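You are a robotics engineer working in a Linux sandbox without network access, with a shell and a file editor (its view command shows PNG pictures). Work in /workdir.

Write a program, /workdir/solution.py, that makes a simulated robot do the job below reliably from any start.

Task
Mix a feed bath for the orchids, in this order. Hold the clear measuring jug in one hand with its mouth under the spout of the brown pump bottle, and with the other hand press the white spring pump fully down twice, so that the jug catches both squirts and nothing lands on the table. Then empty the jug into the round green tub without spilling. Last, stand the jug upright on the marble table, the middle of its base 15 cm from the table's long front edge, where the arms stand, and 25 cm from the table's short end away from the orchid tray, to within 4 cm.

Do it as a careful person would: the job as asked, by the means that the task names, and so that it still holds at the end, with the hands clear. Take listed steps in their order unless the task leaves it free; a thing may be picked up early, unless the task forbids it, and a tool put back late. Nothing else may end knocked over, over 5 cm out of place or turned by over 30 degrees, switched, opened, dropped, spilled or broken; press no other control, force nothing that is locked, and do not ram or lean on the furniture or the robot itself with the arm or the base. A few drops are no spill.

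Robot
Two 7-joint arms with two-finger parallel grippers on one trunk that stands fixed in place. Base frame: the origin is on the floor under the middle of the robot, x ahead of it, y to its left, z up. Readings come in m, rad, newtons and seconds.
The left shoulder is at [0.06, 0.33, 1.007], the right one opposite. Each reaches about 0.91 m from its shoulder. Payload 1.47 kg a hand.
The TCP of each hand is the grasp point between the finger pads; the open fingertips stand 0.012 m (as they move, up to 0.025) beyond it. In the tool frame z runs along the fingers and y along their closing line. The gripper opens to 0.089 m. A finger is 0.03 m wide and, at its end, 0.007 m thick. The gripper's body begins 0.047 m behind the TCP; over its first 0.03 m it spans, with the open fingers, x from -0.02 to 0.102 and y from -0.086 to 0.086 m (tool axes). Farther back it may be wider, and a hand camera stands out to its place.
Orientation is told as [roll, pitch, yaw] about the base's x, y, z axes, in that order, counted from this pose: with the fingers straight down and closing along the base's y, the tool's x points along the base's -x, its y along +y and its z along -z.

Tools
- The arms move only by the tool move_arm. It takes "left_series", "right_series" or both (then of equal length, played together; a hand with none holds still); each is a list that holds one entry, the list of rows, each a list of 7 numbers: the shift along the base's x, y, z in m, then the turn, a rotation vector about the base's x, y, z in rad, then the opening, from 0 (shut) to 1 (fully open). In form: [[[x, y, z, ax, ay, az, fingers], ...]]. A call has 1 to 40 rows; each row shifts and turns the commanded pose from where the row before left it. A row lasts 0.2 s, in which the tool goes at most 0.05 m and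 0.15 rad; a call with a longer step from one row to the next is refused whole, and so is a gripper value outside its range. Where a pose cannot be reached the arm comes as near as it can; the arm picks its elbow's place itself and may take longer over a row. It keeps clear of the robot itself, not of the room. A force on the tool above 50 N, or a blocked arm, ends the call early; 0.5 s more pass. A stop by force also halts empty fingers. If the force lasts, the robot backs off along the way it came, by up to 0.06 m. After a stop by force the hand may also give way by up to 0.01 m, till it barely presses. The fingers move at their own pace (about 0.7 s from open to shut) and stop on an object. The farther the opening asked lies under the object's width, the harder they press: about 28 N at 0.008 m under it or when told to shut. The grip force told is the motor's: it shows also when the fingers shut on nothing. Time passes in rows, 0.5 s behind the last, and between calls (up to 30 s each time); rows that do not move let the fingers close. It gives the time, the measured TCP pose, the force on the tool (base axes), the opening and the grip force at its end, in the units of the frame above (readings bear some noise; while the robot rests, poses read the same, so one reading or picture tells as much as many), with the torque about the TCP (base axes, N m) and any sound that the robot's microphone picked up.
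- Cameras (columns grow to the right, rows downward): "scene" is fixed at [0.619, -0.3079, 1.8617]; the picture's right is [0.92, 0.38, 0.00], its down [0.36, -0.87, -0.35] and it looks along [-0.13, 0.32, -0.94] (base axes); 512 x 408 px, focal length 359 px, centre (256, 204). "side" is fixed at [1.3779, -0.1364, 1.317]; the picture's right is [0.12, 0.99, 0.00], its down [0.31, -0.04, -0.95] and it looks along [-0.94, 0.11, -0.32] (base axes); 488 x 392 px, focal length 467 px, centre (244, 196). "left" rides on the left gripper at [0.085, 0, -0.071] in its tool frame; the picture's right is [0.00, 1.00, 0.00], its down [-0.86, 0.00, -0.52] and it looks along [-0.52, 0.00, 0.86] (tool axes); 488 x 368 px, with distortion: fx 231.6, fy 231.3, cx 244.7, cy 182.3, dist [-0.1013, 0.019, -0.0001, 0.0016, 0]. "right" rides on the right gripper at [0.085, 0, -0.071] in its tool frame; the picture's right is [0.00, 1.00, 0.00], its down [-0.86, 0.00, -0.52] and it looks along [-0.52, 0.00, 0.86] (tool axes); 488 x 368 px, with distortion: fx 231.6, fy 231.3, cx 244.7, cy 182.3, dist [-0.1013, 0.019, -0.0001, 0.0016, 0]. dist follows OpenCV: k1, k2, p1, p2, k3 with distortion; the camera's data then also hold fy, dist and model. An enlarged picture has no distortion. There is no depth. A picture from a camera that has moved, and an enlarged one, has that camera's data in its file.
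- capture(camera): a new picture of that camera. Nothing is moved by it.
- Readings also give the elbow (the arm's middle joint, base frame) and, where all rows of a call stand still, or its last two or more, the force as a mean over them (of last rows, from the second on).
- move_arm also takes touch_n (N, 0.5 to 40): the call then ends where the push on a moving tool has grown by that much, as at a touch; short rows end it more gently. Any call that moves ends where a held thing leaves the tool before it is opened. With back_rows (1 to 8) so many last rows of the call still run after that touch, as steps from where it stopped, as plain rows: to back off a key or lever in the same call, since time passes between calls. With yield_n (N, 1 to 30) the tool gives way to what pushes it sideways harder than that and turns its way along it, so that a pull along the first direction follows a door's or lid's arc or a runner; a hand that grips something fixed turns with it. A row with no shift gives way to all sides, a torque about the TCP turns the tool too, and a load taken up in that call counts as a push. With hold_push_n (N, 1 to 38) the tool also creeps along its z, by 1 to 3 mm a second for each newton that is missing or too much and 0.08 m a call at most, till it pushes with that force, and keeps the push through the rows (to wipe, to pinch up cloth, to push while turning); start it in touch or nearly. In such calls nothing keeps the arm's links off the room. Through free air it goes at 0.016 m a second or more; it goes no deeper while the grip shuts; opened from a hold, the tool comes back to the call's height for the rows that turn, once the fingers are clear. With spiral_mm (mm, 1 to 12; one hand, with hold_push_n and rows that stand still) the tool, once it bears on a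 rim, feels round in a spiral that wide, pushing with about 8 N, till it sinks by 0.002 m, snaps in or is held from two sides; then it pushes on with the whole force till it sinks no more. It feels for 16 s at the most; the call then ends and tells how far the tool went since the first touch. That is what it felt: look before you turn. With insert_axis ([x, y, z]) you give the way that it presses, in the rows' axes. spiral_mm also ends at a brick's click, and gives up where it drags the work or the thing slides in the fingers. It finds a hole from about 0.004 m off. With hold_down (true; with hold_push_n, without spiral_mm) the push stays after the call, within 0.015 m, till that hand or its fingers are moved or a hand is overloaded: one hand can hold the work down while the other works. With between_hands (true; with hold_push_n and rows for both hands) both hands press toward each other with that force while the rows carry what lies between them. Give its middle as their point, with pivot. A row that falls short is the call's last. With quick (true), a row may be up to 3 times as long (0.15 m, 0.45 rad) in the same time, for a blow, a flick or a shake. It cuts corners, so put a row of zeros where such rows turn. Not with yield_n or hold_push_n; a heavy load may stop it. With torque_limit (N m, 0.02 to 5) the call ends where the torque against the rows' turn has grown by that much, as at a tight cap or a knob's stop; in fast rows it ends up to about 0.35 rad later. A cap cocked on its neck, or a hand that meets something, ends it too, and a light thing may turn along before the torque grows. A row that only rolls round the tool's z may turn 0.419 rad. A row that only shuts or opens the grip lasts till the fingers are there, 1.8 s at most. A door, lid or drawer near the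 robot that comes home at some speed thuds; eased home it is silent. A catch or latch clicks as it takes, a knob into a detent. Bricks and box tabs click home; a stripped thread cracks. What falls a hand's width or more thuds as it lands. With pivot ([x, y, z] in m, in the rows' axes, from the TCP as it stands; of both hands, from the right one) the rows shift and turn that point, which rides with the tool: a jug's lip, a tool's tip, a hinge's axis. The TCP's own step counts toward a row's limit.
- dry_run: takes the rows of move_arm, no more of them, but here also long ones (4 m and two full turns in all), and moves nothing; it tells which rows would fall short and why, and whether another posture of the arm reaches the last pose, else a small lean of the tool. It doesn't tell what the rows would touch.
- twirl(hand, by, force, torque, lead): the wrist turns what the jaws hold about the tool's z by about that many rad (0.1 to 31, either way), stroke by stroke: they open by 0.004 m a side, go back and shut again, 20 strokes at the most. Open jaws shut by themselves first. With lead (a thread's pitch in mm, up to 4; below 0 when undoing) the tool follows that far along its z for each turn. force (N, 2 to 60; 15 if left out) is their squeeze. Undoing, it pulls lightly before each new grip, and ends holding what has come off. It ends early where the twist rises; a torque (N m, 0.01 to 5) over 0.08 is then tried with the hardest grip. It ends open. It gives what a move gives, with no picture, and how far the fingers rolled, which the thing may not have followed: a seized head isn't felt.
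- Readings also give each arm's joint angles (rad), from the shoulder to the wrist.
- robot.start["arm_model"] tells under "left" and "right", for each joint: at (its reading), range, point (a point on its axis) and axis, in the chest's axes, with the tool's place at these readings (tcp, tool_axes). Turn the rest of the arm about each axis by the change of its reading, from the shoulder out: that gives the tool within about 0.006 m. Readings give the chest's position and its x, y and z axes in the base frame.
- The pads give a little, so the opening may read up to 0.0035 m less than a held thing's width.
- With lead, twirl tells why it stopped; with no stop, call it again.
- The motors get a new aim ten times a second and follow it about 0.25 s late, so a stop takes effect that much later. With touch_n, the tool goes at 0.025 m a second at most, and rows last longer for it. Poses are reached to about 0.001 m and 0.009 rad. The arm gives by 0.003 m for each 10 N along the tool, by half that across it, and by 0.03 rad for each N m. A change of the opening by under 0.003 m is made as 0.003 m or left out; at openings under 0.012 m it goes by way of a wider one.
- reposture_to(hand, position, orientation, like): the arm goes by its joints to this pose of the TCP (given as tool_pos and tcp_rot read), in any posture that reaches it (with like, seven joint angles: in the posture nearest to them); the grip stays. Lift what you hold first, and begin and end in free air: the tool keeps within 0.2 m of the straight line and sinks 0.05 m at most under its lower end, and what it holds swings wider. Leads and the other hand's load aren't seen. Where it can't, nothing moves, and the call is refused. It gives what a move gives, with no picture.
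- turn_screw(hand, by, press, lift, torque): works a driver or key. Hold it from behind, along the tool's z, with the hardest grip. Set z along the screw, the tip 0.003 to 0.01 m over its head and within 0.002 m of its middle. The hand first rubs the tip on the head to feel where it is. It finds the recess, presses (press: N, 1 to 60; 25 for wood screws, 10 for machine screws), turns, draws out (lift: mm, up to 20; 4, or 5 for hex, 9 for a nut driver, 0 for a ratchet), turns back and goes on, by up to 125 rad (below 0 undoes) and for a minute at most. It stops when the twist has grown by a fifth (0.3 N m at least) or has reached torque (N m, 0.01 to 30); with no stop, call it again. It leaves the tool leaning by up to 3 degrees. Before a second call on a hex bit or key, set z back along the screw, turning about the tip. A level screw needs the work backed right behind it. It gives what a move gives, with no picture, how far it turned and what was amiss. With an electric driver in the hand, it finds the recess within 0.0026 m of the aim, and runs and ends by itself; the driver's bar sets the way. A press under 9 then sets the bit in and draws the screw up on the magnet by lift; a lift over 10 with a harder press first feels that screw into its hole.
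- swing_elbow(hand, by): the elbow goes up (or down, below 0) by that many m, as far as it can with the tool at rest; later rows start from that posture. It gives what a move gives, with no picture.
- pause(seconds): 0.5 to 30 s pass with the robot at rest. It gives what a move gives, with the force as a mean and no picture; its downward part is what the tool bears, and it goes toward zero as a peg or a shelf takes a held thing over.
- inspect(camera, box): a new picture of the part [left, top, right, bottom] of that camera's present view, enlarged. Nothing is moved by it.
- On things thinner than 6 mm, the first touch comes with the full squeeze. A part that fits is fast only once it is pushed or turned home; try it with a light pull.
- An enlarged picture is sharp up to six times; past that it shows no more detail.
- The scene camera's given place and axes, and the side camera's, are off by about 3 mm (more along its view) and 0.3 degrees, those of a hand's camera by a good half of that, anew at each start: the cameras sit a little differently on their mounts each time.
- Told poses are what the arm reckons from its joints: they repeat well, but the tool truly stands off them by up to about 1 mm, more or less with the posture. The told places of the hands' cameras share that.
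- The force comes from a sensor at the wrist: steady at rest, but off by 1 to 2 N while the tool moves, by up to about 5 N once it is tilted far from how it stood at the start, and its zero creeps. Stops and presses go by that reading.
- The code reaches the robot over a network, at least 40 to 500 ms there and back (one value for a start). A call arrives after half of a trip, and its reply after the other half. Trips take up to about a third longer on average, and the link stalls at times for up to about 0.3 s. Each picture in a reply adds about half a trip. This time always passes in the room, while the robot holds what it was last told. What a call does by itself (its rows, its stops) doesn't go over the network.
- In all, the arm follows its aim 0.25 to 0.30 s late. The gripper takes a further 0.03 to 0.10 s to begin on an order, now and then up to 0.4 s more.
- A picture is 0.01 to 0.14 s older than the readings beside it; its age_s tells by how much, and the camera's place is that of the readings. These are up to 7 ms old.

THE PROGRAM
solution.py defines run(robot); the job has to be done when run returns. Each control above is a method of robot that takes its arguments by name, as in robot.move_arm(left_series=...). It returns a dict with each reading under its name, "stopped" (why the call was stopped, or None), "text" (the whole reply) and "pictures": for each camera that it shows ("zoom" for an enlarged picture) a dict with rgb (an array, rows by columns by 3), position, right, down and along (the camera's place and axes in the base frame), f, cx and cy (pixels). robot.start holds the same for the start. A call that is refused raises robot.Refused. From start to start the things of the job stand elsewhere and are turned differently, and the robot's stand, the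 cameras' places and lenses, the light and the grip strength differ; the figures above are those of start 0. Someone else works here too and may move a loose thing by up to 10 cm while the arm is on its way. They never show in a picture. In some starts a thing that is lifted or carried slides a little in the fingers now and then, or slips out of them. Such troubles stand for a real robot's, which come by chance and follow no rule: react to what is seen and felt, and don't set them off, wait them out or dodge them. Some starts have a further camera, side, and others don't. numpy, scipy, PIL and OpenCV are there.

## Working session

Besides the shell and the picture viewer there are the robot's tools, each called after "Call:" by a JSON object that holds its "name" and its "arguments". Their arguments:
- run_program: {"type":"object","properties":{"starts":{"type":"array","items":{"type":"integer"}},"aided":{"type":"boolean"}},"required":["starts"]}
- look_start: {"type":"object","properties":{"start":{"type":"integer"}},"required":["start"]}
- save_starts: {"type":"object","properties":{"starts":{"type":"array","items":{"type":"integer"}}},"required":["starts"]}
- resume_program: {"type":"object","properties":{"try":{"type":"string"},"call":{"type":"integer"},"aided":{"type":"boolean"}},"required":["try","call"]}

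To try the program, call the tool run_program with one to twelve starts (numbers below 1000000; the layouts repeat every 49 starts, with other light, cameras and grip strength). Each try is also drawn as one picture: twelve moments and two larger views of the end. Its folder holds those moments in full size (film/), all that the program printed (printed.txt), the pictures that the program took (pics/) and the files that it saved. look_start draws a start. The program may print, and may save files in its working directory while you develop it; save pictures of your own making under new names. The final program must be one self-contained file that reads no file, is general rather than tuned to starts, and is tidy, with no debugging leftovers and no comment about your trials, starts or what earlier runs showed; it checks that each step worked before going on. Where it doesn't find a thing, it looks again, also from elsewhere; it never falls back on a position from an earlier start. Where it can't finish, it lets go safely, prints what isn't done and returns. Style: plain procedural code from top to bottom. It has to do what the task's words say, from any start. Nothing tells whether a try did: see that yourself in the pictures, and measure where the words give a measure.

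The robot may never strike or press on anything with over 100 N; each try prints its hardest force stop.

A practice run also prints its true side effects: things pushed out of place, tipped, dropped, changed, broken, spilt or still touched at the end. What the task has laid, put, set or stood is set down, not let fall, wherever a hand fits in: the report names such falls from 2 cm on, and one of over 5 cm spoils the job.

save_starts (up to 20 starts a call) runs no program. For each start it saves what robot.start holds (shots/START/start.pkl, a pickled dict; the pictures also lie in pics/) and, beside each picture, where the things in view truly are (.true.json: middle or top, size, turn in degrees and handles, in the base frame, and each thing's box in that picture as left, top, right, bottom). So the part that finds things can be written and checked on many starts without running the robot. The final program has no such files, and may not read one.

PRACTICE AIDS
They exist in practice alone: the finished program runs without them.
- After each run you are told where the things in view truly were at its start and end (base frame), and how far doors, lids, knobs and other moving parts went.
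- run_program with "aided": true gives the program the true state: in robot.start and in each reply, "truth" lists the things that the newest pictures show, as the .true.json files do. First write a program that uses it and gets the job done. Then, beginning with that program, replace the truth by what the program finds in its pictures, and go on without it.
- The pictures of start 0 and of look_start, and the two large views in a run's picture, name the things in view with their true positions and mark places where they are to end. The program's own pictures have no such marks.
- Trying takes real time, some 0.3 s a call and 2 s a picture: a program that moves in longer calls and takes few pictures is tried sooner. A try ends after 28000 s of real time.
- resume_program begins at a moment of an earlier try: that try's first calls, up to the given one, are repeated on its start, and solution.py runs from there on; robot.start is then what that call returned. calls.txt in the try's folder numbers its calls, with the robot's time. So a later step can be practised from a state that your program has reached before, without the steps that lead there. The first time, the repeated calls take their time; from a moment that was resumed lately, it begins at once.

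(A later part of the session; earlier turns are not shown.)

```bash
cd /workdir && sed -n 1,420p solution.py
```

```text
"""Mixes a feed bath for the orchids.

The left hand holds the jug by its handle under the spout while the right hand presses the pump twice. Then the
left hand empties the jug into the tub and stands it at its place. Where the handle points the wrong way, a hand
first takes the jug by its rim and turns it. After any setback the hands let go, look anew and go on.
"""
from types import SimpleNamespace

import cv2
import numpy as np
from scipy.spatial.transform import Rotation, Slerp

# ---------------------------------------------------------------- geometry
# A frame is a 4 x 4 matrix. The frame of a thing has its origin in the middle of its base.
# The jug's x runs toward its handle, the bottle's x along its spout.
# A spot is x, y, yaw and lift (height above the table) of an upright thing.

UP = np.array([0.0, 0.0, 1.0])
FINGERS_DOWN = np.diag([-1.0, 1.0, -1.0])
TABLE_Z = 0.78
rad = np.radians
norm = np.linalg.norm


def turn(vector):
    return Rotation.from_rotvec(np.array(vector, float)).as_matrix()


def frame(origin=(0, 0, 0), axes=np.eye(3)):
    result = np.eye(4)
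    result[:3, :3], result[:3, 3] = axes, origin
    return result


def placed(pose, points):
    return np.asarray(points) @ pose[:3, :3].T + pose[:3, 3]


def inverse(pose):
    return np.linalg.inv(pose)


def shifted(pose, by):
    return frame(pose[:3, 3] + by, pose[:3, :3])


def backed(tools, distance):
    return tools @ frame((0, 0, -distance))


def apart(first, second):
    """Distance and angle between two frames."""
    change = inverse(first) @ second
    return norm(change[:3, 3]), Rotation.from_matrix(change[:3, :3]).magnitude()


def heading(angle):
    return np.stack([np.cos(angle), np.sin(angle), np.zeros_like(angle)], axis=-1)


def bearing(vectors):
    return np.arctan2(vectors[..., 1], vectors[..., 0])


def wrapped(angle):
    return (angle + np.pi) % (2 * np.pi) - np.pi


def standing(x, y, yaw=0.0, lift=0.0):
    """The frame of a spot, or the frames of arrays of them."""
    x, y, yaw, lift = np.broadcast_arrays(x, y, yaw, lift)
    cos, sin, zero = np.cos(yaw), np.sin(yaw), np.zeros(x.shape)
    entries = [cos, -sin, zero, x, sin, cos, zero, y, zero, zero, zero + 1, TABLE_Z + lift, zero, zero, zero, zero + 1]
    return np.stack(entries, axis=-1).reshape(x.shape + (4, 4))


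def spot_of(pose):
    return np.array([pose[0, 3], pose[1, 3], wrapped(bearing(pose[:3, 1]) - np.pi / 2), pose[2, 3] - TABLE_Z])


def pointing(azimuth, pitch):
    """Tool axes with the fingers along an azimuth, pitched below level, and the camera on top."""
    ahead = heading(azimuth)
    z = ahead * np.cos(pitch) - UP * np.sin(pitch)
    x = ahead * np.sin(pitch) + UP * np.cos(pitch)
    return np.stack([x, np.cross(z, x), z], axis=-1)


def unit(vectors):
    return vectors / (norm(vectors, axis=-1, keepdims=True) + 1e-12)


def dot(first, second):
    return np.sum(first * second, axis=-1)


def resampled(corners, step):
    """Evenly spaced points along a line through the corners."""
    corners = np.array(corners, float)
    along = np.r_[0, np.cumsum(norm(np.diff(corners, axis=0), axis=1))]
    stations = np.linspace(0, along[-1], max(2, int(along[-1] / step) + 1))
    return np.column_stack([np.interp(stations, along, column) for column in corners.T])


# ---------------------------------------------------------------- shapes of the things
# A shape has skins (grids of surface points, whose silhouettes show), creases (sharp edges)
# and a solid (radius by height) that hides what lies behind it.

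ROUND = np.linspace(0, 2 * np.pi, 65)


def ring(radius, z, lip=0.0):
    radius = radius + lip * np.exp(-((ROUND - np.pi) / 0.33) ** 2)
    return np.column_stack([radius * np.cos(ROUND), radius * np.sin(ROUND), np.full_like(ROUND, z)])


def lathe(profile, step):
    return np.array([ring(radius, z) for radius, z in resampled(profile, step)])


def strap(path, half_width, half_thickness, step):
    """Skin of a bar with a rounded section along a path in the x-z plane."""
    middle = np.insert(resampled(path, step), 1, 0.0, axis=1)
    across = np.cross(unit(np.gradient(middle, axis=0)), [0, 1, 0])
    wide, thick = (np.sign(c) * np.abs(c) ** 0.7 for c in (np.cos(ROUND[::2]), np.sin(ROUND[::2])))
    return middle[:, None] + np.outer(half_width * wide, [0, 1, 0]) + half_thickness * thick[:, None] * across[:, None]


JUG_HEIGHT, JUG_RADIUS, JUG_FOOT = 0.145, 0.059, 0.050
JUG_LIP = np.array([-0.071, 0.0, JUG_HEIGHT])
HANDLE_PATH = [(0.060, 0.1350), (0.078, 0.1355), (0.087, 0.1335), (0.093, 0.1285), (0.0965, 0.121),
               (0.0975, 0.110), (0.0965, 0.085), (0.0930, 0.038)]
JUG_BODY = {
    "skins": [np.array([ring(JUG_FOOT + 0.0087 * t, JUG_HEIGHT * t, 0.012 * max(0, (t - 0.7) / 0.3) ** 1.5)
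                        for t in np.linspace(0.03, 0.97, 22)])],
    "creases": [ring(JUG_RADIUS, JUG_HEIGHT, 0.012), ring(JUG_FOOT, 0.002)[::2]],
    "solid": [(JUG_FOOT, 0.0), (JUG_RADIUS, JUG_HEIGHT)],
}
JUG = dict(JUG_BODY, skins=JUG_BODY["skins"] + [strap(HANDLE_PATH, 0.0104, 0.0043, 0.004)])
JUG_ANY_WAY = dict(JUG_BODY, skins=[lathe([(JUG_FOOT, 0.005), (JUG_RADIUS, 0.14)], 0.008)],
                   creases=[ring(JUG_RADIUS, JUG_HEIGHT), ring(JUG_FOOT, 0.002)[::2]])

TUB_HEIGHT, TUB_RADIUS = 0.103, 0.101
TUB = {
    "skins": [lathe([(0.084, 0.006), (0.096, 0.094)], 0.009)],
    "creases": [ring(0.0995, TUB_HEIGHT - 0.001), ring(0.083, 0.002)[::2]],
    "solid": [(0.083, 0.0), (0.097, TUB_HEIGHT)],
}

PUMP_TOP, PUMP_STROKE, SPOUT_LENGTH = 0.205, 0.013, 0.086
NOZZLE = np.array([SPOUT_LENGTH, 0.0, 0.182])
BOTTLE = {
    "skins": [lathe([(0.0445, 0.004), (0.0445, 0.114)], 0.006), lathe([(0.0165, 0.146), (0.0165, 0.160)], 0.005),
              lathe([(0.0162, 0.189), (0.0162, 0.201)], 0.004)],
    "creases": [ring(0.043, 0.002)[::2], ring(0.0435, 0.118)[::2], ring(0.015, PUMP_TOP - 0.002)[::3]],
    "solid": [(0.045, 0.0), (0.045, 0.115), (0.017, 0.143), (0.017, 0.162), (0.004, 0.163), (0.004, 0.187),
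              (0.016, 0.188), (0.016, PUMP_TOP - 0.003)],
}
SPOUT = dict(BOTTLE, creases=[], skins=[strap([(0.019, 0.197), (SPOUT_LENGTH + 0.002, 0.195)], 0.0036, 0.0036, 0.003)])
PUMP_BOTTLE = dict(BOTTLE, skins=BOTTLE["skins"] + SPOUT["skins"])


# ---------------------------------------------------------------- finding things in pictures

def project(view, points):
    """Pixel columns and rows of points; those that the camera cannot see fall outside the picture."""
    local = (points - view["position"]) @ np.column_stack([view["right"], view["down"], view["along"]])
    depth = np.maximum(local[..., 2], 1e-3)
    x, y = local[..., 0] / depth, local[..., 1] / depth
    if "dist" in view:
        k1, k2, p1, p2, k3 = view["dist"]
        r2 = np.minimum(x * x + y * y, 4.0)
        gain = 1 + r2 * (k1 + r2 * (k2 + r2 * k3))
        x, y = (x * gain + 2 * p1 * x * y + p2 * (r2 + 2 * x * x), y * gain + p1 * (r2 + 2 * y * y) + 2 * p2 * x * y)
    return view["cx"] - 0.5 + view["f"] * x, view["cy"] - 0.5 + view.get("fy", view["f"]) * y


def sampled(image, columns, rows, outside=0.0):
    return cv2.remap(image, np.clip(columns, -9, 4000).astype(np.float32), np.clip(rows, -9, 4000).astype(np.float32),
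                     cv2.INTER_LINEAR, borderMode=cv2.BORDER_CONSTANT, borderValue=(outside,) * 3)


def edge_field(view, blur):
    """Per pixel, the direction of the edge as a doubled angle, of length near 1 where the edge is clear."""
    if ("edges", blur) not in view:
        image = cv2.GaussianBlur(np.log(view["rgb"].astype(np.float32) + 30), (0, 0), 0.8)
        gx, gy = cv2.Scharr(image, -1, 1, 0) / 32, cv2.Scharr(image, -1, 0, 1) / 32
        parts = np.dstack([(gx * gx - gy * gy).mean(2), (2 * gx * gy).mean(2), (gx * gx + gy * gy).mean(2)])
        floor = 4 * np.quantile(parts[..., 2], 0.3) + 0.006 ** 2
        parts = cv2.GaussianBlur(parts, (0, 0), 0.7)
        field = parts[..., :2] / (parts[..., 2:] + floor)
        view["edges", blur] = cv2.GaussianBlur(field, (0, 0), blur)
    return view["edges", blur]


def outline(shape, eye):
    """Points and directions of the lines that a shape shows to an eye, all in the shape's frame."""
    points = [crease[:-1] for crease in shape["creases"]]
    directions = [np.gradient(crease, axis=0)[:-1] for crease in shape["creases"]]
    for skin in shape["skins"]:
        lengthwise = np.gradient(skin, axis=0)
        facing = np.sum(np.cross(lengthwise, np.gradient(skin, axis=1)) * (skin - eye), axis=2)
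        i, j = np.nonzero(facing[:, :-1] * facing[:, 1:] < 0)
        share = (facing[i, j] / (facing[i, j] - facing[i, j + 1]))[:, None]
        points.append(skin[i, j] * (1 - share) + skin[i, j + 1] * share)
        directions.append(lengthwise[i, j])
    points, directions = np.vstack(points), np.vstack(directions)
    probes = points[:, None] + unit(eye - points)[:, None] * np.linspace(0.004, 0.2, 20)[:, None]
    radii, heights = np.transpose(shape["solid"])
    inside = np.hypot(probes[..., 0], probes[..., 1]) < np.interp(probes[..., 2], heights, radii, 0, 0) - 0.003
    shown = ~inside.any(axis=1)
    return points[shown], directions[shown]


def support(shape, views, pose, variants, blur):
    """For each view and each variant (a frame near the pose), the share of the outline that lies on edges,
    and for each view the share of the outline that is within the picture."""
    matched, in_view = [], []
    for view in views:
        points, directions = outline(shape, placed(inverse(pose), view["position"]))
        here = np.array(project(view, placed(pose, points)))
        du, dv = np.array(project(view, placed(pose, points + 0.1 * directions))) - here
        length = np.hypot(du, dv) + 1e-9
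        weight = np.minimum(length, 1.5 * np.median(length))
        weight /= weight.sum()
        height, width = view["rgb"].shape[:2]
        in_view.append(weight @ ((here[0] > 0) & (here[0] < width) & (here[1] > 0) & (here[1] < height)))
        edges = sampled(edge_field(view, blur), *project(view, points @ variants[:, :3, :3].transpose(0, 2, 1)
                                                         + variants[:, None, :3, 3]))
        matched.append(edges[..., 0] @ (weight * (dv * dv - du * du) / length ** 2)
                       - edges[..., 1] @ (weight * 2 * du * dv / length ** 2))
    return np.array(matched), np.array(in_view)


def match_of(shape, views, pose):
    """The share of a shape's visible outline that lies on edges."""
    matched, in_view = support(shape, views, pose, pose[None], 0.6)
    return matched.sum() / max(in_view.sum(), 0.4)


def best_of(shape, views, poses):
    return max(poses, key=lambda pose: support(shape, views, pose, pose[None], 0.6)[0].sum())


def varied(pose, changes, centre=(0, 0, 0)):
    """Copies of a pose, each shifted and turned about a centre by a row of six numbers, in its own axes."""
    moves = np.tile(np.eye(4), (len(changes), 1, 1))
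    moves[:, :3, :3] = turn(changes[:, 3:])
    moves[:, :3, 3] = changes[:, :3] + centre - moves[:, :3, :3] @ np.array(centre, float)
    return pose @ moves


def refined(shape, views, pose, spread, centre=(0, 0, 0), blurs=(3.0, 1.5, 0.6)):
    """The best matching pose near a guess."""
    draws = np.random.default_rng(0)
    spread = np.array(spread, float)
    for blur in blurs:
        mean, mix = np.zeros(6), np.diag(spread)
        for _ in range(6):
            changes = mean + draws.standard_normal((200, 6)) @ mix
            score = support(shape, views, pose, varied(pose, changes, centre), blur)[0].sum(axis=0)
            best = changes[np.argsort(-score)[:20]]
            mix = np.linalg.cholesky((best - mean).T @ (best - mean) / 20 + np.diag(0.03 * spread + 1e-9) ** 2).T
            mean = best.mean(axis=0)
        pose, spread = varied(pose, mean[None], centre)[0], 0.45 * spread
    return pose


def likely_places(shape, views, low, high, taken):
    """The three best matching upright places of a round shape in a rectangle of the table, outside of taken discs."""
    tile, step = 0.06, 0.004
    offsets = np.arange(-tile / 2, tile / 2, step)
    changes = np.array([[x, y, 0, 0, 0, 0] for x in offsets for y in offsets])
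    places, scores = [], []
    for x in np.arange(low[0] + tile / 2, high[0] + tile / 2, tile):
        for y in np.arange(low[1] + tile / 2, high[1] + tile / 2, tile):
            variants = varied(standing(x, y), changes)
            places.append(variants[:, :2, 3])
            scores.append(support(shape, views, standing(x, y), variants, 1.5)[0].sum(axis=0))
    places, scores = np.vstack(places), np.concatenate(scores)
    for middle, radius in taken:
        scores[norm(places - middle, axis=1) < radius] = -np.inf
    found = []
    for _ in range(3):
        found.append(places[np.argmax(scores)])
        scores[norm(places - found[-1], axis=1) < 0.02] = -np.inf
    return found


def best_yaw(shape, views, x, y):
    yaws = np.linspace(-np.pi, np.pi, 24, endpoint=False)
    changes = np.array([[0, 0, 0, 0, 0, a] for a in rad(np.arange(-7.5, 7.5, 2.5))])
    scores = [support(shape, views, standing(x, y, yaw), varied(standing(x, y, yaw), changes), 1.5)[0].sum(axis=0)
              for yaw in yaws]
    i, j = np.unravel_index(np.argmax(scores), np.shape(scores))
    return yaws[i] + changes[j, 5]


def find_standing(thing, views, low, high, taken):
    """The frame of the best match of a thing within a rectangle of the table, and how well it matches."""
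    body, pointer, whole = {"jug": (JUG_ANY_WAY, JUG, JUG), "tub": (TUB, None, TUB),
                            "bottle": (BOTTLE, SPOUT, PUMP_BOTTLE)}[thing]
    results = []
    for x, y in likely_places(body, views, low, high, taken):
        pose = refined(body, views, standing(x, y), (0.003, 0.003, 0, 0, 0, 0), blurs=(1.5,))
        if pointer:
            pose = standing(*pose[:2, 3], best_yaw(pointer, views, *pose[:2, 3]))
        results.append(refined(whole, views, pose, (0.002, 0.002, 0, 0, 0, 0.04 if pointer else 0), blurs=(1.5, 0.6)))
    best = best_of(whole, views, results)
    return best, match_of(whole, views, best)


def marble_step(views, points, inward):
    """How much paler it is inside than outside of lines on the table top (rows of points), from -1 to 1."""
    total, seen = 0.0, 0.0
    for view in views:
        paleness = cv2.GaussianBlur(np.log(view["rgb"].min(axis=2).astype(np.float32) + 10), (0, 0), 0.8)
        deep, inside, outside = (sampled(paleness, *project(view, points + by * inward), outside=np.nan)
                                 for by in (0.025, 0.004, -0.004))
        step = np.clip((np.minimum(deep, inside) - outside) / 0.5, -1, 1)
        total, seen = total + np.nansum(step, axis=1), seen + np.isfinite(step).sum(axis=1)
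    return total / np.maximum(seen, 0.5 * points.shape[1])


def find_table(views):
    """The frame at the front corner of the table's end away from the orchid tray, which stands at the robot's
    left: x runs into the table, y along its front edge. Also how clearly both edges show."""
    lines = np.array([(x, yaw) for x in np.arange(0.25, 0.7, 0.002) for yaw in rad(np.arange(-12, 12.1, 0.25))])
    inward = np.column_stack([np.cos(lines[:, 1]), np.sin(lines[:, 1]), np.zeros(len(lines))])[:, None]
    points = lines[:, None, :1] * inward + np.linspace(-0.45, 0.55, 50)[:, None] * np.cross(UP, inward) + TABLE_Z * UP
    front_scores = marble_step(views, points, inward)
    best = np.argmax(front_scores)
    inward, along = inward[best, 0], np.cross(UP, inward[best, 0])
    corners = lines[best, 0] * inward + np.arange(-1.0, 0.0, 0.002)[:, None, None] * along + TABLE_Z * UP
    stretch = np.linspace(0.01, 0.25, 30)[:, None]
    end_scores = marble_step(views, corners + stretch * inward, along)
    edge_stops = (marble_step(views, corners + 0.5 * stretch * along, inward)
                  - marble_step(views, corners - 0.5 * stretch * along, inward))
    end = np.argmax(end_scores + 0.5 * edge_stops)
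    return standing(*corners[end, 0, :2], lines[best, 1]), min(front_scores[best], end_scores[end], edge_stops[end])




# ---------------------------------------------------------------- planning
# A grip is the tool's frame within the jug's frame. A cost is infinite for what cannot be done.

class Setback(Exception):
    """A step did not work out."""


SHOULDER = {"left": np.array([0.06, 0.33, 1.007]), "right": np.array([0.06, -0.33, 1.007])}
JOINT_SENSE = {"left": -1.0, "right": 1.0}
UPPER_ARM, FOREARM, HAND_LENGTH, WRIST_OFFSET = 0.298, 0.351, 0.247, 0.076
HOVER_Z, STAND_OFF, CARRY_LIFT, CATCH_LIFT = 1.10, 0.08, 0.018, 0.014
GOAL = np.array([0.15, 0.25, 0.0])

# Balls (x, y, z, radius) that cover the hand and the jug.
HAND_BALLS = np.array([(0, 0, -0.15, 0.05), (0, 0, -0.2, 0.05), (0, 0, -0.25, 0.055), (-0.04, 0, -0.1, 0.025)]
                      + [(x, side * y, z, radius) for side in (-1, 1) for x, y, z, radius in (
                          (0, 0.012, 0.006, 0.018), (0, 0.03, -0.025, 0.02), (0, 0.052, -0.05, 0.022),
                          (0, 0.025, -0.1, 0.042), (0.08, 0.02, -0.075, 0.028))])
JUG_BALLS = np.vstack([np.insert(JUG_BODY["skins"][0][::5, :-1:4].reshape(-1, 3), 3, 0.002, axis=1),
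                       np.insert(ring(JUG_RADIUS, JUG_HEIGHT - 0.002, 0.012)[:-1:2], 3, 0.002, axis=1),
                       [(x, 0, z, 0.011) for x, z in resampled(HANDLE_PATH, 0.022)]])

# The pads lie on the flat faces of the handle, one finger between the handle and the wall.
HANDLE_GRIP = backed(frame((0.0965, 0, 0.088), turn((0, rad(3), 0)) @ pointing(rad(90), rad(30))), 0.011)
# The pads lie on the wall, one finger inside; the hand may lean along the wall.
RIM_GRIPS = np.array([frame(axes=turn(rad(where) * UP)) @ frame((0.057, 0, JUG_HEIGHT - 0.014), turn((0, rad(3.7), 0)))
                      @ frame(axes=pointing(rad(facing), rad(90 - lean)))
                      for where in (-135, -105, -75, -50, 50, 75, 105, 135)
                      for facing in (-90, 90) for lean in (-12, 0, 12, 24)])

# While pouring: tilt in degrees, distance of the lip short of the tub's middle, height of the lip.
POUR = np.array([(0, 0.115, 0.165), (20, 0.09, 0.175), (45, 0.045, 0.175), (60, 0.035, 0.16), (70, 0.03, 0.15),
                 (80, 0.03, 0.14), (90, 0.025, 0.13), (105, 0.02, 0.125)])
TILTS = np.arange(0, 106, 5)


def wrist_of(hand, tools):
    """From the shoulder to the wrist with the elbow up, and the way from the wrist to the tool's axis."""
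    reach = tools[..., :3, 3] - HAND_LENGTH * tools[..., :3, 2] - SHOULDER[hand]
    offset = unit(np.cross(tools[..., :3, 2], np.cross(UP, reach)))
    return reach - WRIST_OFFSET * offset, offset


def posture(hand, tools):
    """Rough joint angles with the elbow up."""
    x, z = tools[..., :3, 0], tools[..., :3, 2]
    reach, offset = wrist_of(hand, tools)
    span, ahead = norm(reach, axis=-1), unit(reach * (1, 1, 0))
    rise = np.arcsin(reach[..., 2] / span)
    at_shoulder, at_wrist = (np.arccos(np.clip((near ** 2 + span ** 2 - far ** 2) / (2 * near * span), -1, 1))
                             for near, far in ((UPPER_ARM, FOREARM), (FOREARM, UPPER_ARM)))
    upper, fore = rise + at_shoulder + rad(10.2), rise - at_wrist - rad(12.8)
    bend = np.arccos(np.clip(dot(z, ahead) * np.cos(fore) + z[..., 2] * np.sin(fore), -1, 1))
    bend *= np.sign(fore - np.arctan2(z[..., 2], dot(z, ahead)))
    roll = np.arctan2(dot(np.cross(offset, x), z), dot(offset, x))
    sense, zero = JOINT_SENSE[hand], np.zeros_like(span)
    return np.stack([sense * bearing(reach), np.pi / 2 - upper, zero, upper - fore, zero, bend, sense * roll], -1)


def balls_at(frames, balls):
    centres = balls[:, :3] @ np.swapaxes(frames[..., :3, :3], -1, -2) + frames[..., None, :3, 3]
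    return centres, balls[:, 3]


def room_for(job, centres, radii):
    """The least gap between a set of balls and the tub or the bottle, which count as upright cylinders."""
    cylinders = [(job.tub, 0, 0, TUB_HEIGHT, TUB_RADIUS), (job.bottle, 0, 0, 0.122, 0.045),
                 (job.bottle, 0, 0, 0.138, 0.034), (job.bottle, 0, 0, PUMP_TOP, 0.018),
                 (job.bottle, SPOUT_LENGTH, NOZZLE[2], 0.202, 0.007)]
    cylinders += [(job.bottle, along, 0.19, 0.202, 0.009) for along in (0.03, 0.05, 0.07)]
    heights, room = centres[..., 2] - TABLE_Z, np.inf
    for thing, along, bottom, top, radius in cylinders:
        x, y, _ = placed(thing, (along, 0, 0))
        beside = np.hypot(centres[..., 0] - x, centres[..., 1] - y) - radius
        beyond = np.maximum(bottom - heights, heights - top)
        gap = np.hypot(np.maximum(beside, 0), np.maximum(beyond, 0)) + np.minimum(np.maximum(beside, beyond), 0)
```

View /workdir/runs/021_start4388/film.png

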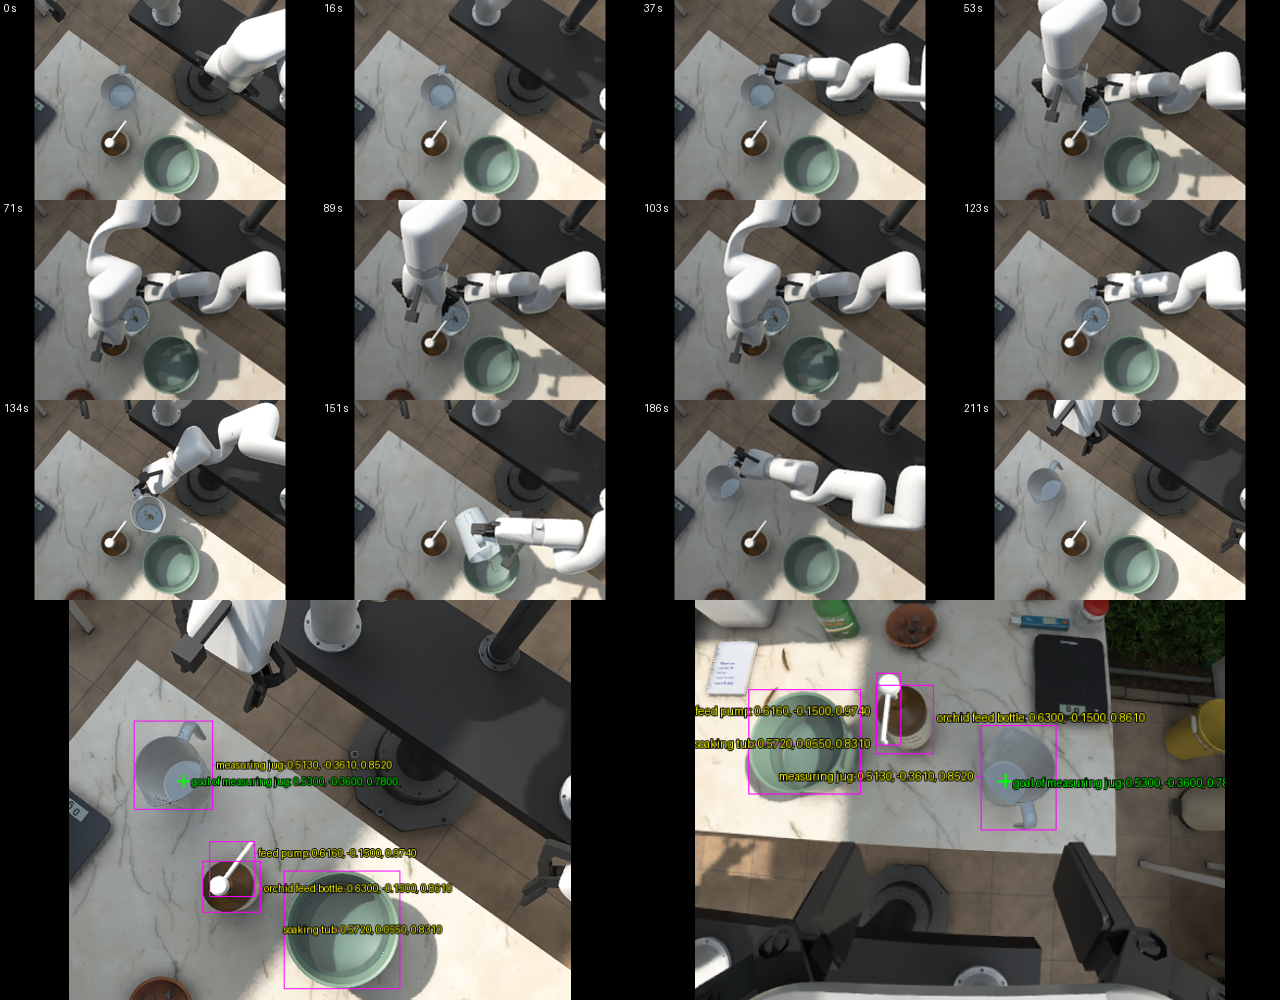

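```bash
cd /workdir && sed -n 420,1017p solution.py | head -330
```

```text
        gap = np.hypot(np.maximum(beside, 0), np.maximum(beyond, 0)) + np.minimum(np.maximum(beside, beyond), 0)
        room = np.minimum(room, (gap - radii).min(axis=-1))
    return room


def cost_of(*loads):
    """A load is 0 or less with room to spare and 1 at the limit."""
    loads = np.maximum(np.broadcast_arrays(*loads), 0)
    return np.where(loads.max(axis=0) < 1, (loads ** 2).sum(axis=0), np.inf)


def arm_cost(job, hand, tools):
    """How near tool frames bring the arm to its limits and the hand to the things on the table."""
    reach, joints = wrist_of(hand, tools)[0], posture(hand, tools)
    span, sideways = norm(reach, axis=-1), np.abs(dot(tools[..., :3, 2], unit(np.cross(UP, reach))))
    room = np.minimum(room_for(job, *balls_at(tools, HAND_BALLS)),
                      room_for(job, (SHOULDER[hand] + reach)[..., None, :], 0.06))
    return cost_of((0.04 - room) / 0.032, (span - 0.57) / 0.065, (0.29 - span) / 0.13, (sideways - 0.3) / 0.6,
                   (-joints[..., 5] - 1.2) / 0.45, (np.abs(joints[..., 6]) - 2.0) / 0.75)


def jug_cost(job, jugs, least_room=0.004):
    """How near frames of the jug bring it to other things and to the edge of the table's free front strip."""
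    room = room_for(job, *balls_at(jugs, JUG_BALLS))
    depth = placed(inverse(job.table), jugs[..., :3, 3])[..., 0]
    astray = np.maximum(np.maximum(0.06 - depth, depth - 0.24), 0)
    return cost_of((0.03 - room) / (0.03 - least_room)) + 6 * astray


def hover_over(hand, tools):
    """Frames in the free air above tool frames, drawn toward the shoulder where the arm would not reach.
    A hand that comes from the side hovers in line with the arm, which keeps its wrist from flipping."""
    high = tools.copy()
    if np.all(tools[..., 2, 2] > -0.7):
        high[..., :3, :3] = pointing(bearing(tools[..., :3, 3] - SHOULDER[hand]), rad(18))
        high[..., 2, 3] = HOVER_Z + 0.03
    high[..., 2, 3] = np.maximum(high[..., 2, 3], HOVER_Z)
    reach = wrist_of(hand, high)[0]
    ahead, far = unit(high[..., :3, 3] * (1, 1, 0) - SHOULDER[hand] * (1, 1, 0)), norm(reach[..., :2], axis=-1)
    farthest = np.sqrt(np.maximum(0.59 ** 2 - reach[..., 2] ** 2, 0.1))
    high[..., :3, 3] += (np.clip(far, 0.24, farthest) - far)[..., None] * ahead
    return high


def drawn_off(tools):
    """Frames with the fingers just clear of the jug. From the side they leave level, below the handle's top bar."""
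    back, clear = -tools[..., :3, 2], tools.copy()
    clear[..., :3, 3] += 0.06 * np.where(back[..., 2:] < 0.7, unit(back * (1, 1, 0)), back)
    return clear


def access_cost(job, hand, tools):
    """The cost of the way between the free air and tool frames at the jug."""
    ready = backed(tools, STAND_OFF)
    way = np.array([ready + share * (end - ready) for end in (tools, hover_over(hand, ready))
                    for share in (0, 0.25, 0.5, 0.75, 1)] + [drawn_off(tools)])
    way[..., :3, :3] = unit(way[..., :3, :3].swapaxes(-1, -2)).swapaxes(-1, -2)
    return arm_cost(job, hand, way).max(axis=0)


def table_spots(job, depths, stations):
    return placed(job.table, [(depth, station, 0) for depth in depths for station in stations])[:, :2]


def plan_route(job, hand, grip, start, end):
    """The cost and the frames of the best way for the held jug between two spots: low over the table,
    straight or round a corner, and over the top of things only where nothing else will do."""
    start, end = np.array(start), np.array(end)
    joint_change = posture(hand, standing(*end) @ grip) - posture(hand, standing(*start) @ grip)
    free_turn = JOINT_SENSE[hand] * (joint_change[0] - joint_change[6])
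    end[2] = start[2] + free_turn + wrapped(end[2] - start[2] - free_turn)
    routes = [(start, (2 * start + end) / 3, (start + 2 * end) / 3, end)]
    routes += [(start, start + (0, 0, 0, rise), end + (0, 0, 0, rise), end) for rise in (0.12, 0.22)]
    for x, y in table_spots(job, np.arange(-0.06, 0.25, 0.05), np.arange(0.15, 0.86, 0.07)):
        for yaw in np.linspace(start[2], end[2], 3):
            via = np.array([x, y, yaw, CARRY_LIFT])
            routes.append((start, via, (via + end) / 2, end))
    routes = np.array(routes)
    spots = np.concatenate([np.linspace(routes[:, leg], routes[:, leg + 1], 12, axis=1) for leg in range(3)], axis=1)
    jugs = standing(*np.moveaxis(spots, -1, 0))
    # A way that starts in a tight place may lead out of it.
    costs = arm_cost(job, hand, jugs @ grip)
    costs[np.logical_and.accumulate(np.isinf(costs), axis=1)] = 6
    costs += jug_cost(job, jugs, min(0.004, room_for(job, *balls_at(standing(*start), JUG_BALLS)) - 0.003))
    length = norm(np.diff(routes, axis=1)[..., [0, 1, 3]], axis=2).sum(axis=1)
    costs = costs.max(axis=1) + costs.mean(axis=1) + 2 * length + 20 * (routes[..., 3].max(axis=1) - CARRY_LIFT)
    return costs.min(), jugs[np.argmin(costs)]


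def cheapest(options, costs, purpose):
    if not np.isfinite(np.min(costs)):
        raise Setback(f"there is no room or reach to {purpose}")
    return options[np.argmin(costs)]


def handle_spots(places, lift):
    """Spots at the places, with the handle turned in each way that may suit the left hand."""
    return np.array([(x, y, bearing(np.array([x, y, 0]) - SHOULDER["left"]) + yaw, lift)
                     for x, y in places for yaw in rad(np.arange(-140, -59, 10))])


def plan_catch(job, grip):
    """The spot at which the jug's mouth is best placed under the nozzle."""
    nozzle = placed(job.bottle, NOZZLE)
    places = placed(job.bottle, [NOZZLE + (x, y, 0) for x in np.arange(0.016, 0.037, 0.004)
                                 for y in np.arange(-0.036, 0.037, 0.004)])
    spots = handle_spots(places[:, :2], CATCH_LIFT)
    jugs = standing(*spots.T)
    costs = (arm_cost(job, "left", jugs @ grip) + jug_cost(job, jugs)
             + 2 * cost_of((norm(spots[:, :2] - nozzle[:2], axis=1) - 0.018) / 0.027))
    return cheapest(spots, costs, "hold the jug under the spout")


def pouring(job, yaw):
    """Frames of the jug as it tilts over the tub, with its handle toward a yaw."""
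    jugs = []
    for tilt in TILTS:
        short, height = (np.interp(tilt, POUR[:, 0], POUR[:, column]) for column in (1, 2))
        axes = turn(yaw * UP) @ turn((0, -rad(tilt), 0))
        jugs.append(frame(job.tub[:3, 3] + short * heading(yaw) + height * UP - axes @ JUG_LIP, axes))
    return np.array(jugs)


def plan_pours(job, grip):
    """The spots beside the tub from which the jug can be tilted, the best one first."""
    yaws = bearing(job.tub[:3, 3] - SHOULDER["left"]) + rad(np.arange(-150, -39, 5))
    jugs = np.array([pouring(job, yaw) for yaw in yaws])
    costs = (arm_cost(job, "left", jugs @ grip) + jug_cost(job, jugs)).max(axis=1)
    cheapest(yaws, costs, "pour into the tub")
    return [spot_of(jugs[i, 0]) for i in np.argsort(costs) if np.isfinite(costs[i])]


def plan_goal(job, grip):
    spots = handle_spots([placed(job.table, GOAL)[:2]], CARRY_LIFT)
    costs = access_cost(job, "left", standing(*spots[:, :3].T) @ grip) + jug_cost(job, standing(*spots.T))
    return cheapest(spots, costs, "stand the jug at its place")


def next_spot(job, grip):
    if job.strokes < 2:
        return plan_catch(job, grip)
    return plan_goal(job, grip) if job.emptied else plan_pours(job, grip)[0]


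def handle_cost(job):
    """The cost of taking the jug by its handle as it stands, and of carrying it on from there."""
    start = spot_of(job.jug) + (0, 0, 0, CARRY_LIFT)
    onward = plan_route(job, "left", HANDLE_GRIP, start, next_spot(job, HANDLE_GRIP))[0]
    return access_cost(job, "left", job.jug @ HANDLE_GRIP) if np.isfinite(onward) else np.inf


def plan_turn(job):
    """A hand, a rim grip and a spot by which the jug comes to stand with its handle toward the left hand."""
    start = spot_of(job.jug) + (0, 0, 0, CARRY_LIFT)
    spots = handle_spots(table_spots(job, np.arange(0.08, 0.21, 0.03), np.arange(0.2, 0.75, 0.04)), CARRY_LIFT)
    jugs = standing(*spots[:, :3].T)
    detours = sum(norm(spots[:, :2] - end[:2], axis=1) for end in (start, next_spot(job, HANDLE_GRIP)))
    spot_costs = 3 * access_cost(job, "left", jugs @ HANDLE_GRIP) + 2 * jug_cost(job, jugs) + detours
    good, lean = np.argsort(spot_costs)[:60], np.arccos(-RIM_GRIPS[:, 2, 2])
    options = []
    for hand in SHOULDER:
        grip_costs = access_cost(job, hand, job.jug @ RIM_GRIPS) + 3 * lean ** 2
        for grip, grip_cost in zip(RIM_GRIPS, grip_costs):
            if np.isfinite(grip_cost):
                costs = grip_cost + spot_costs[good] + access_cost(job, hand, jugs[good] @ grip)
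                options.append((costs.min(), hand, grip, spots[good[np.argmin(costs)]]))
    options = sorted(options, key=lambda option: option[0])[:6]
    costs = [cost + plan_route(job, hand, grip, start, spot)[0] for cost, hand, grip, spot in options]
    return cheapest(options, costs + [np.inf], "turn the jug")[1:]


def plan_parking(job, hand, grip, start):
    """The nearest spot at which the held jug can be stood and let go."""
    places = np.vstack([start[:2], table_spots(job, np.arange(0.08, 0.21, 0.03), np.arange(0.15, 1.05, 0.04))])
    spots = np.array([(x, y, start[2] + yaw, CARRY_LIFT) for x, y in places for yaw in (0, -0.3, 0.3)])
    jugs = standing(*spots[:, :3].T)
    costs = access_cost(job, hand, jugs @ grip) + jug_cost(job, jugs) + 8 * norm(spots[:, :2] - start[:2], axis=1)
    costs[placed(inverse(job.table), jugs[:, :3, 3])[:, 0] < JUG_FOOT + 0.01] = np.inf
    return cheapest(spots, costs, "put the jug down")


# ---------------------------------------------------------------- moving the arms

FULL_OPENING = 0.089
LOOKOUT = {"left": frame((0.40, 0.24, 1.21), pointing(-0.1, rad(52))),
           "right": frame((0.40, -0.27, 1.21), pointing(0.05, rad(52)))}
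ASIDE = {"left": frame((0.38, 0.47, 1.24), pointing(-0.4, rad(48))),
         "right": frame((0.38, -0.50, 1.24), pointing(0.4, rad(48)))}


def order(job, control, **arguments):
    try:
        reply = getattr(job.robot, control)(**arguments)
    except job.robot.Refused as refusal:
        raise Setback(f"{control} was refused: {refusal}") from refusal
    if "left_tool_pos" in reply:
        job.reading = reply
    return reply


def tool_frame(job, hand):
    turned = Rotation.from_euler("xyz", job.reading[hand + "_tcp_rot"]).as_matrix()
    return frame(job.reading[hand + "_tool_pos"], turned @ FINGERS_DOWN)


def upward_force(job, hand, seconds=0.5):
    order(job, "pause", seconds=seconds)
    return job.reading[hand + "_mean force"][2]


def look(job, *cameras):
    order(job, "pause", seconds=0.5)
    return [dict(order(job, "capture", camera=camera)["pictures"][camera])
            for camera in cameras if camera in job.robot.start["pictures"]]


def rows_between(frames):
    turns = Rotation.from_matrix(frames[:, :3, :3])
    return np.hstack([np.diff(frames[:, :3, 3], axis=0), (turns[1:] * turns[:-1].inv()).as_rotvec()])


def rows_along(frames, step, turn_step):
    """Short rows through tool frames, which start and end gently."""
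    legs = rows_between(frames)
    efforts = np.maximum(norm(legs[:, :3], axis=1) / step, norm(legs[:, 3:], axis=1) / turn_step)
    efforts = np.r_[0, np.cumsum(efforts + 1e-6)]
    share = np.linspace(0, 1, int(1.5 * efforts[-1]) + 2)
    stations = efforts[-1] * np.minimum(share ** 2 * (3 - 2 * share), 1)
    places = np.column_stack([np.interp(stations, efforts, column) for column in frames[:, :3, 3].T])
    turns = Slerp(efforts, Rotation.from_matrix(frames[:, :3, :3]))(stations).as_matrix()
    return rows_between(np.array([frame(place, axes) for place, axes in zip(places, turns)]))


def play(job, hand, rows, **guard):
    """Plays rows of shifts and turns. Tells why they were stopped, if they were."""
    rows = np.insert(np.array(rows, float), 6, job.opening[hand] / FULL_OPENING, axis=1)
    for part in np.array_split(rows, (len(rows) + 39) // 40):
        stopped = order(job, "move_arm", **{hand + "_series": [part.tolist()]}, **guard)["stopped"]
        if stopped:
            return stopped
    return None


def move(job, hand, frames, step=0.035, turn_step=0.1, **guard):
    """Takes the tool through frames in the free air and checks that it got to the last one."""
    stopped = play(job, hand, rows_along(np.array([tool_frame(job, hand), *frames]), step, turn_step), **guard)
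    distance, angle = apart(tool_frame(job, hand), frames[-1])
    if stopped or distance > 0.008 or angle > 0.07:
        raise Setback(f"the {hand} hand did not get through: {stopped or 'it fell short'}")


def within_reach(job, hand, frames):
    rows = rows_between(np.array([tool_frame(job, hand), *frames]))
    rows = np.insert(rows, 6, job.opening[hand] / FULL_OPENING, axis=1)
    return hand + " hand would fall short" not in order(job, "dry_run", **{hand + "_series": [rows.tolist()]})


def set_fingers(job, hand, opening):
    job.opening[hand] = opening
    play(job, hand, np.zeros((2, 6)))


def swing(job, hand, target):
    """Takes an empty hand that is up in the free air to a frame up there, with the elbow up and the wrist unwound."""
    distance, angle = apart(tool_frame(job, hand), target)
    if distance > 0.005 or angle > 0.03:
        orientation = Rotation.from_matrix(target[:3, :3] @ FINGERS_DOWN.T).as_euler("xyz")
        order(job, "reposture_to", hand=hand, position=target[:3, 3].tolist(), orientation=orientation.tolist(),
              like=posture(hand, target).tolist())
        if apart(tool_frame(job, hand), target)[0] > 0.02:
            raise Setback(f"the {hand} arm did not get to its place in the free air")


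def withdraw(job, hand):
    """Draws an empty hand back and up into the free air."""
    tool = tool_frame(job, hand)
    if tool[2, 3] < HOVER_Z - 0.02:
        ready = backed(tool, STAND_OFF)
        move(job, hand, [drawn_off(tool)], step=0.012)
        move(job, hand, [ready, hover_over(hand, ready)])


# ---------------------------------------------------------------- keeping track of the things

SHAPE = {"tub": TUB, "bottle": PUMP_BOTTLE, "jug": JUG}
LEAST_MATCH = {"table": 0.25, "tub": 0.45, "bottle": 0.38, "jug": 0.4}


def search(job, thing, views, low, high):
    """Finds a thing in a rectangle of the table. The faint jug is not sought where the others stand."""
    taken = [(job.tub[:2, 3], 0.13), (job.bottle[:2, 3], 0.08)] if thing == "jug" else []
    return find_standing(thing, views, low, high, taken)


def survey(job):
    """Finds the table and the three things in turn, from further places and with further cameras if need be."""
    missing = list(LEAST_MATCH)
    for lookouts, fixed_cameras in ((LOOKOUT, ()), (ASIDE, ("scene",)), (LOOKOUT, ("scene", "side"))):
        for hand in sorted(SHOULDER, key=lambda hand: -JOINT_SENSE[hand] * tool_frame(job, hand)[1, 3]):
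            set_fingers(job, hand, FULL_OPENING)
            swing(job, hand, lookouts[hand])
        views = look(job, "left", "right", *fixed_cameras)
        for thing in list(missing):
            if thing == "table":
                pose, match = find_table(views)
            else:
                pose, match = search(job, thing, views, *placed(job.table, [(0, 0.04, 0), (0.4, 1.2, 0)]))
            if match < LEAST_MATCH[thing]:
                break
            setattr(job, thing, pose)
            missing.remove(thing)
        if not missing:
            return
    raise Setback(f"the {missing[0]} is not to be seen")


def shows(views, thing, pose, share=1.0):
    """Whether at least one of the views shows the thing, or a share of it, at a pose."""
    return max(match_of(SHAPE[thing], [view], pose) for view in views) >= share * LEAST_MATCH[thing]


def find_again(job, thing, views):
    """The frame of a standing thing, sought near its last place. A thing that is largely hidden there has stayed."""
    before, shape = getattr(job, thing), SHAPE[thing]
    spread = np.array([0.005, 0.005, 0, 0, 0, 0 if thing == "tub" else 0.04])
    pose = best_of(shape, views, [refined(shape, views, before, 0.3 * spread, blurs=(1.5, 0.6)),
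                                  refined(shape, views, before, spread, blurs=(5.0, 2.5, 1.2, 0.6))])
    if shows(views, thing, pose):
        return pose
    elsewhere = search(job, thing, views, before[:2, 3] - 0.12, before[:2, 3] + 0.12)[0]
```

```bash
cd /workdir && sed -n 750,1017p solution.py
```

```text
    if shows(views, thing, elsewhere):
        return elsewhere
    if shows(views, thing, pose, share=0.6):
        return before
    raise Setback(f"the {thing} is no longer to be seen where it was")


def expect(job, thing):
    """Takes a closer look at a thing that a hand is on its way to."""
    pose = find_again(job, thing, look(job, "left", "right"))
    if apart(pose, getattr(job, thing))[0] > 0.014:
        raise Setback(f"the {thing} has been moved")
    setattr(job, thing, pose)


def held_jug(job):
    return tool_frame(job, job.holder) @ inverse(job.grip)


def bears_jug(job):
    return job.unloaded - upward_force(job, job.holder) > 0.9


def check_hold(job, views, height=JUG_HEIGHT):
    """Sees how the jug hangs in the left hand. Allows for a slide of its lowest point, and of its axis at a height,
    and gives the hold up if it has slid far or is gone."""
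    jug = refined(JUG, views, held_jug(job), (0.001, 0.003, 0.004, 0.04, 0.02, 0.02), job.grip[:3, 3],
                  blurs=(5.0, 2.5, 1.2, 0.6))
    if not shows(views, "jug", jug):
        raise Setback("the jug is not to be seen in the hand")
    change = inverse(held_jug(job)) @ jug
    slide = np.r_[placed(change, height * UP)[:2], placed(change, ring(JUG_FOOT, 0))[:, 2].min()]
    if norm(slide) > 0.008:
        job.grip = shifted(job.grip, -slide)
    if apart(job.grip, HANDLE_GRIP)[0] > 0.032 or apart(change, np.eye(4))[1] > rad(15):
        raise Setback("the jug has slid in the fingers")


# ---------------------------------------------------------------- handling the jug

HANDLE_OPENING, RIM_OPENING = 0.027, 0.036


def take(job, hand, grip, opening):
    """Takes the standing jug with a grip and lifts it a little."""
    other = "left" if hand == "right" else "right"
    swing(job, other, ASIDE[other])
    swing(job, hand, hover_over(hand, backed(job.jug @ grip, STAND_OFF)))
    job.opening[hand] = opening
    expect(job, "jug")
    for distance in (STAND_OFF, 0.045):
        move(job, hand, [backed(job.jug @ grip, distance)], step=0.025)
        expect(job, "jug")
    job.unloaded = upward_force(job, hand)
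    move(job, hand, [backed(job.jug @ grip, 0.014)], step=0.006, touch_n=6)
    set_fingers(job, hand, opening - 0.008)
    move(job, hand, [job.jug @ grip], step=0.005, touch_n=6)
    set_fingers(job, hand, 0)
    job.holder, job.grip, job.release = hand, grip, opening - 0.006
    move(job, hand, [shifted(job.jug @ grip, CARRY_LIFT * UP)], step=0.006)
    if not bears_jug(job):
        raise Setback("the hand does not bear the jug")


def carry(job, spot):
    cost, jugs = plan_route(job, job.holder, job.grip, spot_of(held_jug(job)), spot)
    if not np.isfinite(cost):
        raise Setback("there is no free way for the jug")
    move(job, job.holder, jugs @ job.grip, step=0.02, turn_step=0.08)


def release(job):
    hand, job.holder = job.holder, None
    set_fingers(job, hand, job.release)
    withdraw(job, hand)


def stand_jug(job):
    """Lowers the held jug until the table bears it, lets go and draws the hand away."""
    rows = int((max(spot_of(held_jug(job))[3], 0) + 0.02) / 0.002)
    touched = play(job, job.holder, [(0, 0, -0.002, 0, 0, 0)] * rows, touch_n=4)
    if not touched or spot_of(held_jug(job))[3] > 0.035:
        raise Setback("the jug has not come to stand on the table")
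    release(job)


def let_go(job):
    """Stands a held jug on the table and brings both hands up into the free air."""
    for hand in SHOULDER:
        if hand != job.holder:
            withdraw(job, hand)
    if job.holder and bears_jug(job):
        try:
            carry(job, plan_parking(job, job.holder, job.grip, spot_of(held_jug(job))))
        except Setback:
            if placed(inverse(job.table), held_jug(job)[:3, 3])[0] < JUG_FOOT:
                raise
        stand_jug(job)
    elif job.holder:
        release(job)


def turn_jug(job):
    """Takes the jug by its rim and stands it again with its handle toward the left hand."""
    hand, grip, spot = plan_turn(job)
    take(job, hand, grip, RIM_OPENING)
    carry(job, spot)
    stand_jug(job)


# ---------------------------------------------------------------- the steps of the job

FINGERTIP_EDGE = np.array([-0.014, 0.0, 0.024])


def pressing(job):
    """The tool's frame with the shut fingertips on the middle of the pump's head."""
    head = placed(job.bottle, PUMP_TOP * UP)
    axes = pointing(bearing(head - SHOULDER["right"]) + rad(5), rad(62))
    return frame(head - axes @ FINGERTIP_EDGE, axes)


def hold_under_spout(job):
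    """Brings the jug's mouth under the nozzle, and sees from both hands that it is there."""
    press = pressing(job)
    above = hover_over("right", shifted(press, 0.14 * UP - 0.1 * unit(press[:3, 2] * (1, 1, 0))))
    set_fingers(job, "right", FULL_OPENING)
    swing(job, "right", above)
    for _ in range(5):
        views = look(job, "left", "right")
        job.bottle = find_again(job, "bottle", views)
        check_hold(job, views)
        spot, jug, nozzle = plan_catch(job, job.grip), spot_of(held_jug(job)), placed(job.bottle, NOZZLE)[:2]
        if norm(jug[:2] - nozzle) < norm(spot[:2] - nozzle) + 0.005 and 0.006 < jug[3] < 0.025:
            return
        carry(job, spot)
    raise Setback("the jug's mouth does not stay under the spout")


def press_pump(job):
    """Presses the pump down until it gives no more, and lets it rise again."""
    press = pressing(job)
    move(job, "right", [shifted(press, 0.045 * UP)])
    expect(job, "bottle")
    set_fingers(job, "right", 0)
    move(job, "right", [shifted(press, 0.012 * UP)], step=0.012)
    free = upward_force(job, "right")
    touched = play(job, "right", [(0, 0, -0.0015, 0, 0, 0)] * 15, touch_n=3)
    top = tool_frame(job, "right")[2, 3]
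    if not touched or abs(top - press[2, 3]) > 0.008:
        raise Setback("the fingers have not met the pump's head")
    down = np.r_[-UP - 0.1 * unit(press[:3, 2] * (1, 1, 0)), 0, 0, 0]
    ordered, travel = 0.0, 0.0
    for depth in [2 * PUMP_STROKE + 0.002] + [0.004] * 5:
        play(job, "right", [down * depth / 8] * 8)
        force = upward_force(job, "right") - free
        gain = top - tool_frame(job, "right")[2, 3] - travel
        ordered, travel = ordered + depth, travel + gain
        if gain < 0.001 or force > 35 or travel > PUMP_STROKE + 0.006:
            break
    fully_down = force > 10 and PUMP_STROKE - 0.005 < travel < PUMP_STROKE + 0.006
    job.strokes += int(fully_down)
    play(job, "right", [-down * (ordered + 0.02) / 8] * 8)
    move(job, "right", [shifted(press, 0.045 * UP), hover_over("right", backed(press, STAND_OFF))], step=0.02)
    order(job, "pause", seconds=2)
    if not fully_down:
        raise Setback("the pump has not gone fully down")


def tub_has_moved(job):
    """Checks the hold on the jug and the place of the tub with every camera."""
    views = look(job, "left", "right", "scene", "side")
    check_hold(job, views[:2])
    tub = find_again(job, "tub", views)
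    moved = apart(tub, job.tub)[0] > 0.018
    if moved:
        job.tub = tub
    return moved


def reachable_pour(job):
    """The best spot beside the tub from which a dry run gets through the whole tilt."""
    for spot in plan_pours(job, job.grip)[:10]:
        cost, jugs = plan_route(job, "left", job.grip, spot_of(held_jug(job)), spot)
        jugs = np.vstack([jugs[2::3], pouring(job, spot[2])])
        if np.isfinite(cost) and within_reach(job, "left", jugs @ job.grip):
            return spot
    raise Setback("the arm cannot tilt the jug over the tub")


def jug_tilt(job):
    return np.degrees(np.arccos(min(held_jug(job)[2, 2], 1)))


def pour(job, yaw):
    """Tilts the jug part way, looks once more, pours slowly and feels that nothing more runs out.
    Whatever happens, the jug is righted the way it was tilted."""
    jugs = pouring(job, yaw)
    try:
        move(job, "left", jugs[TILTS <= 40] @ job.grip, step=0.02, turn_step=0.06)
        if not tub_has_moved(job):
            move(job, "left", jugs[TILTS >= 40] @ job.grip, step=0.02, turn_step=0.025)
            forces = [upward_force(job, "left", 1.5) for _ in range(3)]
            still_held = job.reading["left_width"] > 0.005
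            job.emptied = still_held and jug_tilt(job) > 100 and forces[-1] - forces[0] < 0.3
    finally:
        move(job, "left", jugs[TILTS <= jug_tilt(job)][::-1] @ job.grip, step=0.02, turn_step=0.07)


def empty_jug(job):
    """Takes the jug to the tub, which the right hand watches, and empties it there."""
    post = np.array([0.36, -0.3, 1.27])
    set_fingers(job, "right", FULL_OPENING)
    swing(job, "right", frame(post, pointing(bearing(job.tub[:3, 3] - post) - rad(15), rad(25))))
    tub_has_moved(job)
    for _ in range(4):
        spot = reachable_pour(job)
        carry(job, spot)
        if not tub_has_moved(job):
            pour(job, spot[2])
        if job.emptied:
            return
    raise Setback("the jug has not been emptied")


def stand_at_goal(job):
    """Carries the jug to its place, corrects for where its base is seen to be, and stands it there."""
    swing(job, "right", ASIDE["right"])
    for height in (JUG_HEIGHT, 0.0):
        check_hold(job, look(job, "left", "right"), height)
        carry(job, plan_goal(job, job.grip))
    stand_jug(job)


def run(robot):
    job = SimpleNamespace(robot=robot, reading=robot.start, opening=dict.fromkeys(SHOULDER, FULL_OPENING),
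                          holder=None, strokes=0, emptied=False)
    just_turned = False
    for _ in range(14):
        try:
            let_go(job)
            survey(job)
            if job.emptied and norm(job.jug[:3, 3] - placed(job.table, GOAL)) < 0.02:
                print("Done: both squirts are caught, the jug is emptied into the tub and stands at its place.")
                return
            if handle_cost(job) > (5 if just_turned else 0.7):
                turn_jug(job)
                just_turned = True
                continue
            just_turned = False
            take(job, "left", HANDLE_GRIP, HANDLE_OPENING)
            while job.strokes < 2:
                hold_under_spout(job)
                press_pump(job)
            if not job.emptied:
                empty_jug(job)
            stand_at_goal(job)
        except Setback as setback:
            print(f"Setback: {setback}.")
    try:
        let_go(job)
    except Setback as setback:
        print(f"Setback: {setback}.")
    if job.strokes < 2:
        print(f"Not done: the pump is pressed {job.strokes} of 2 times.")
    if not job.emptied:
        print("Not done: the jug is not emptied into the tub.")
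    print("Not done: the jug is not seen to stand at its place.")
```

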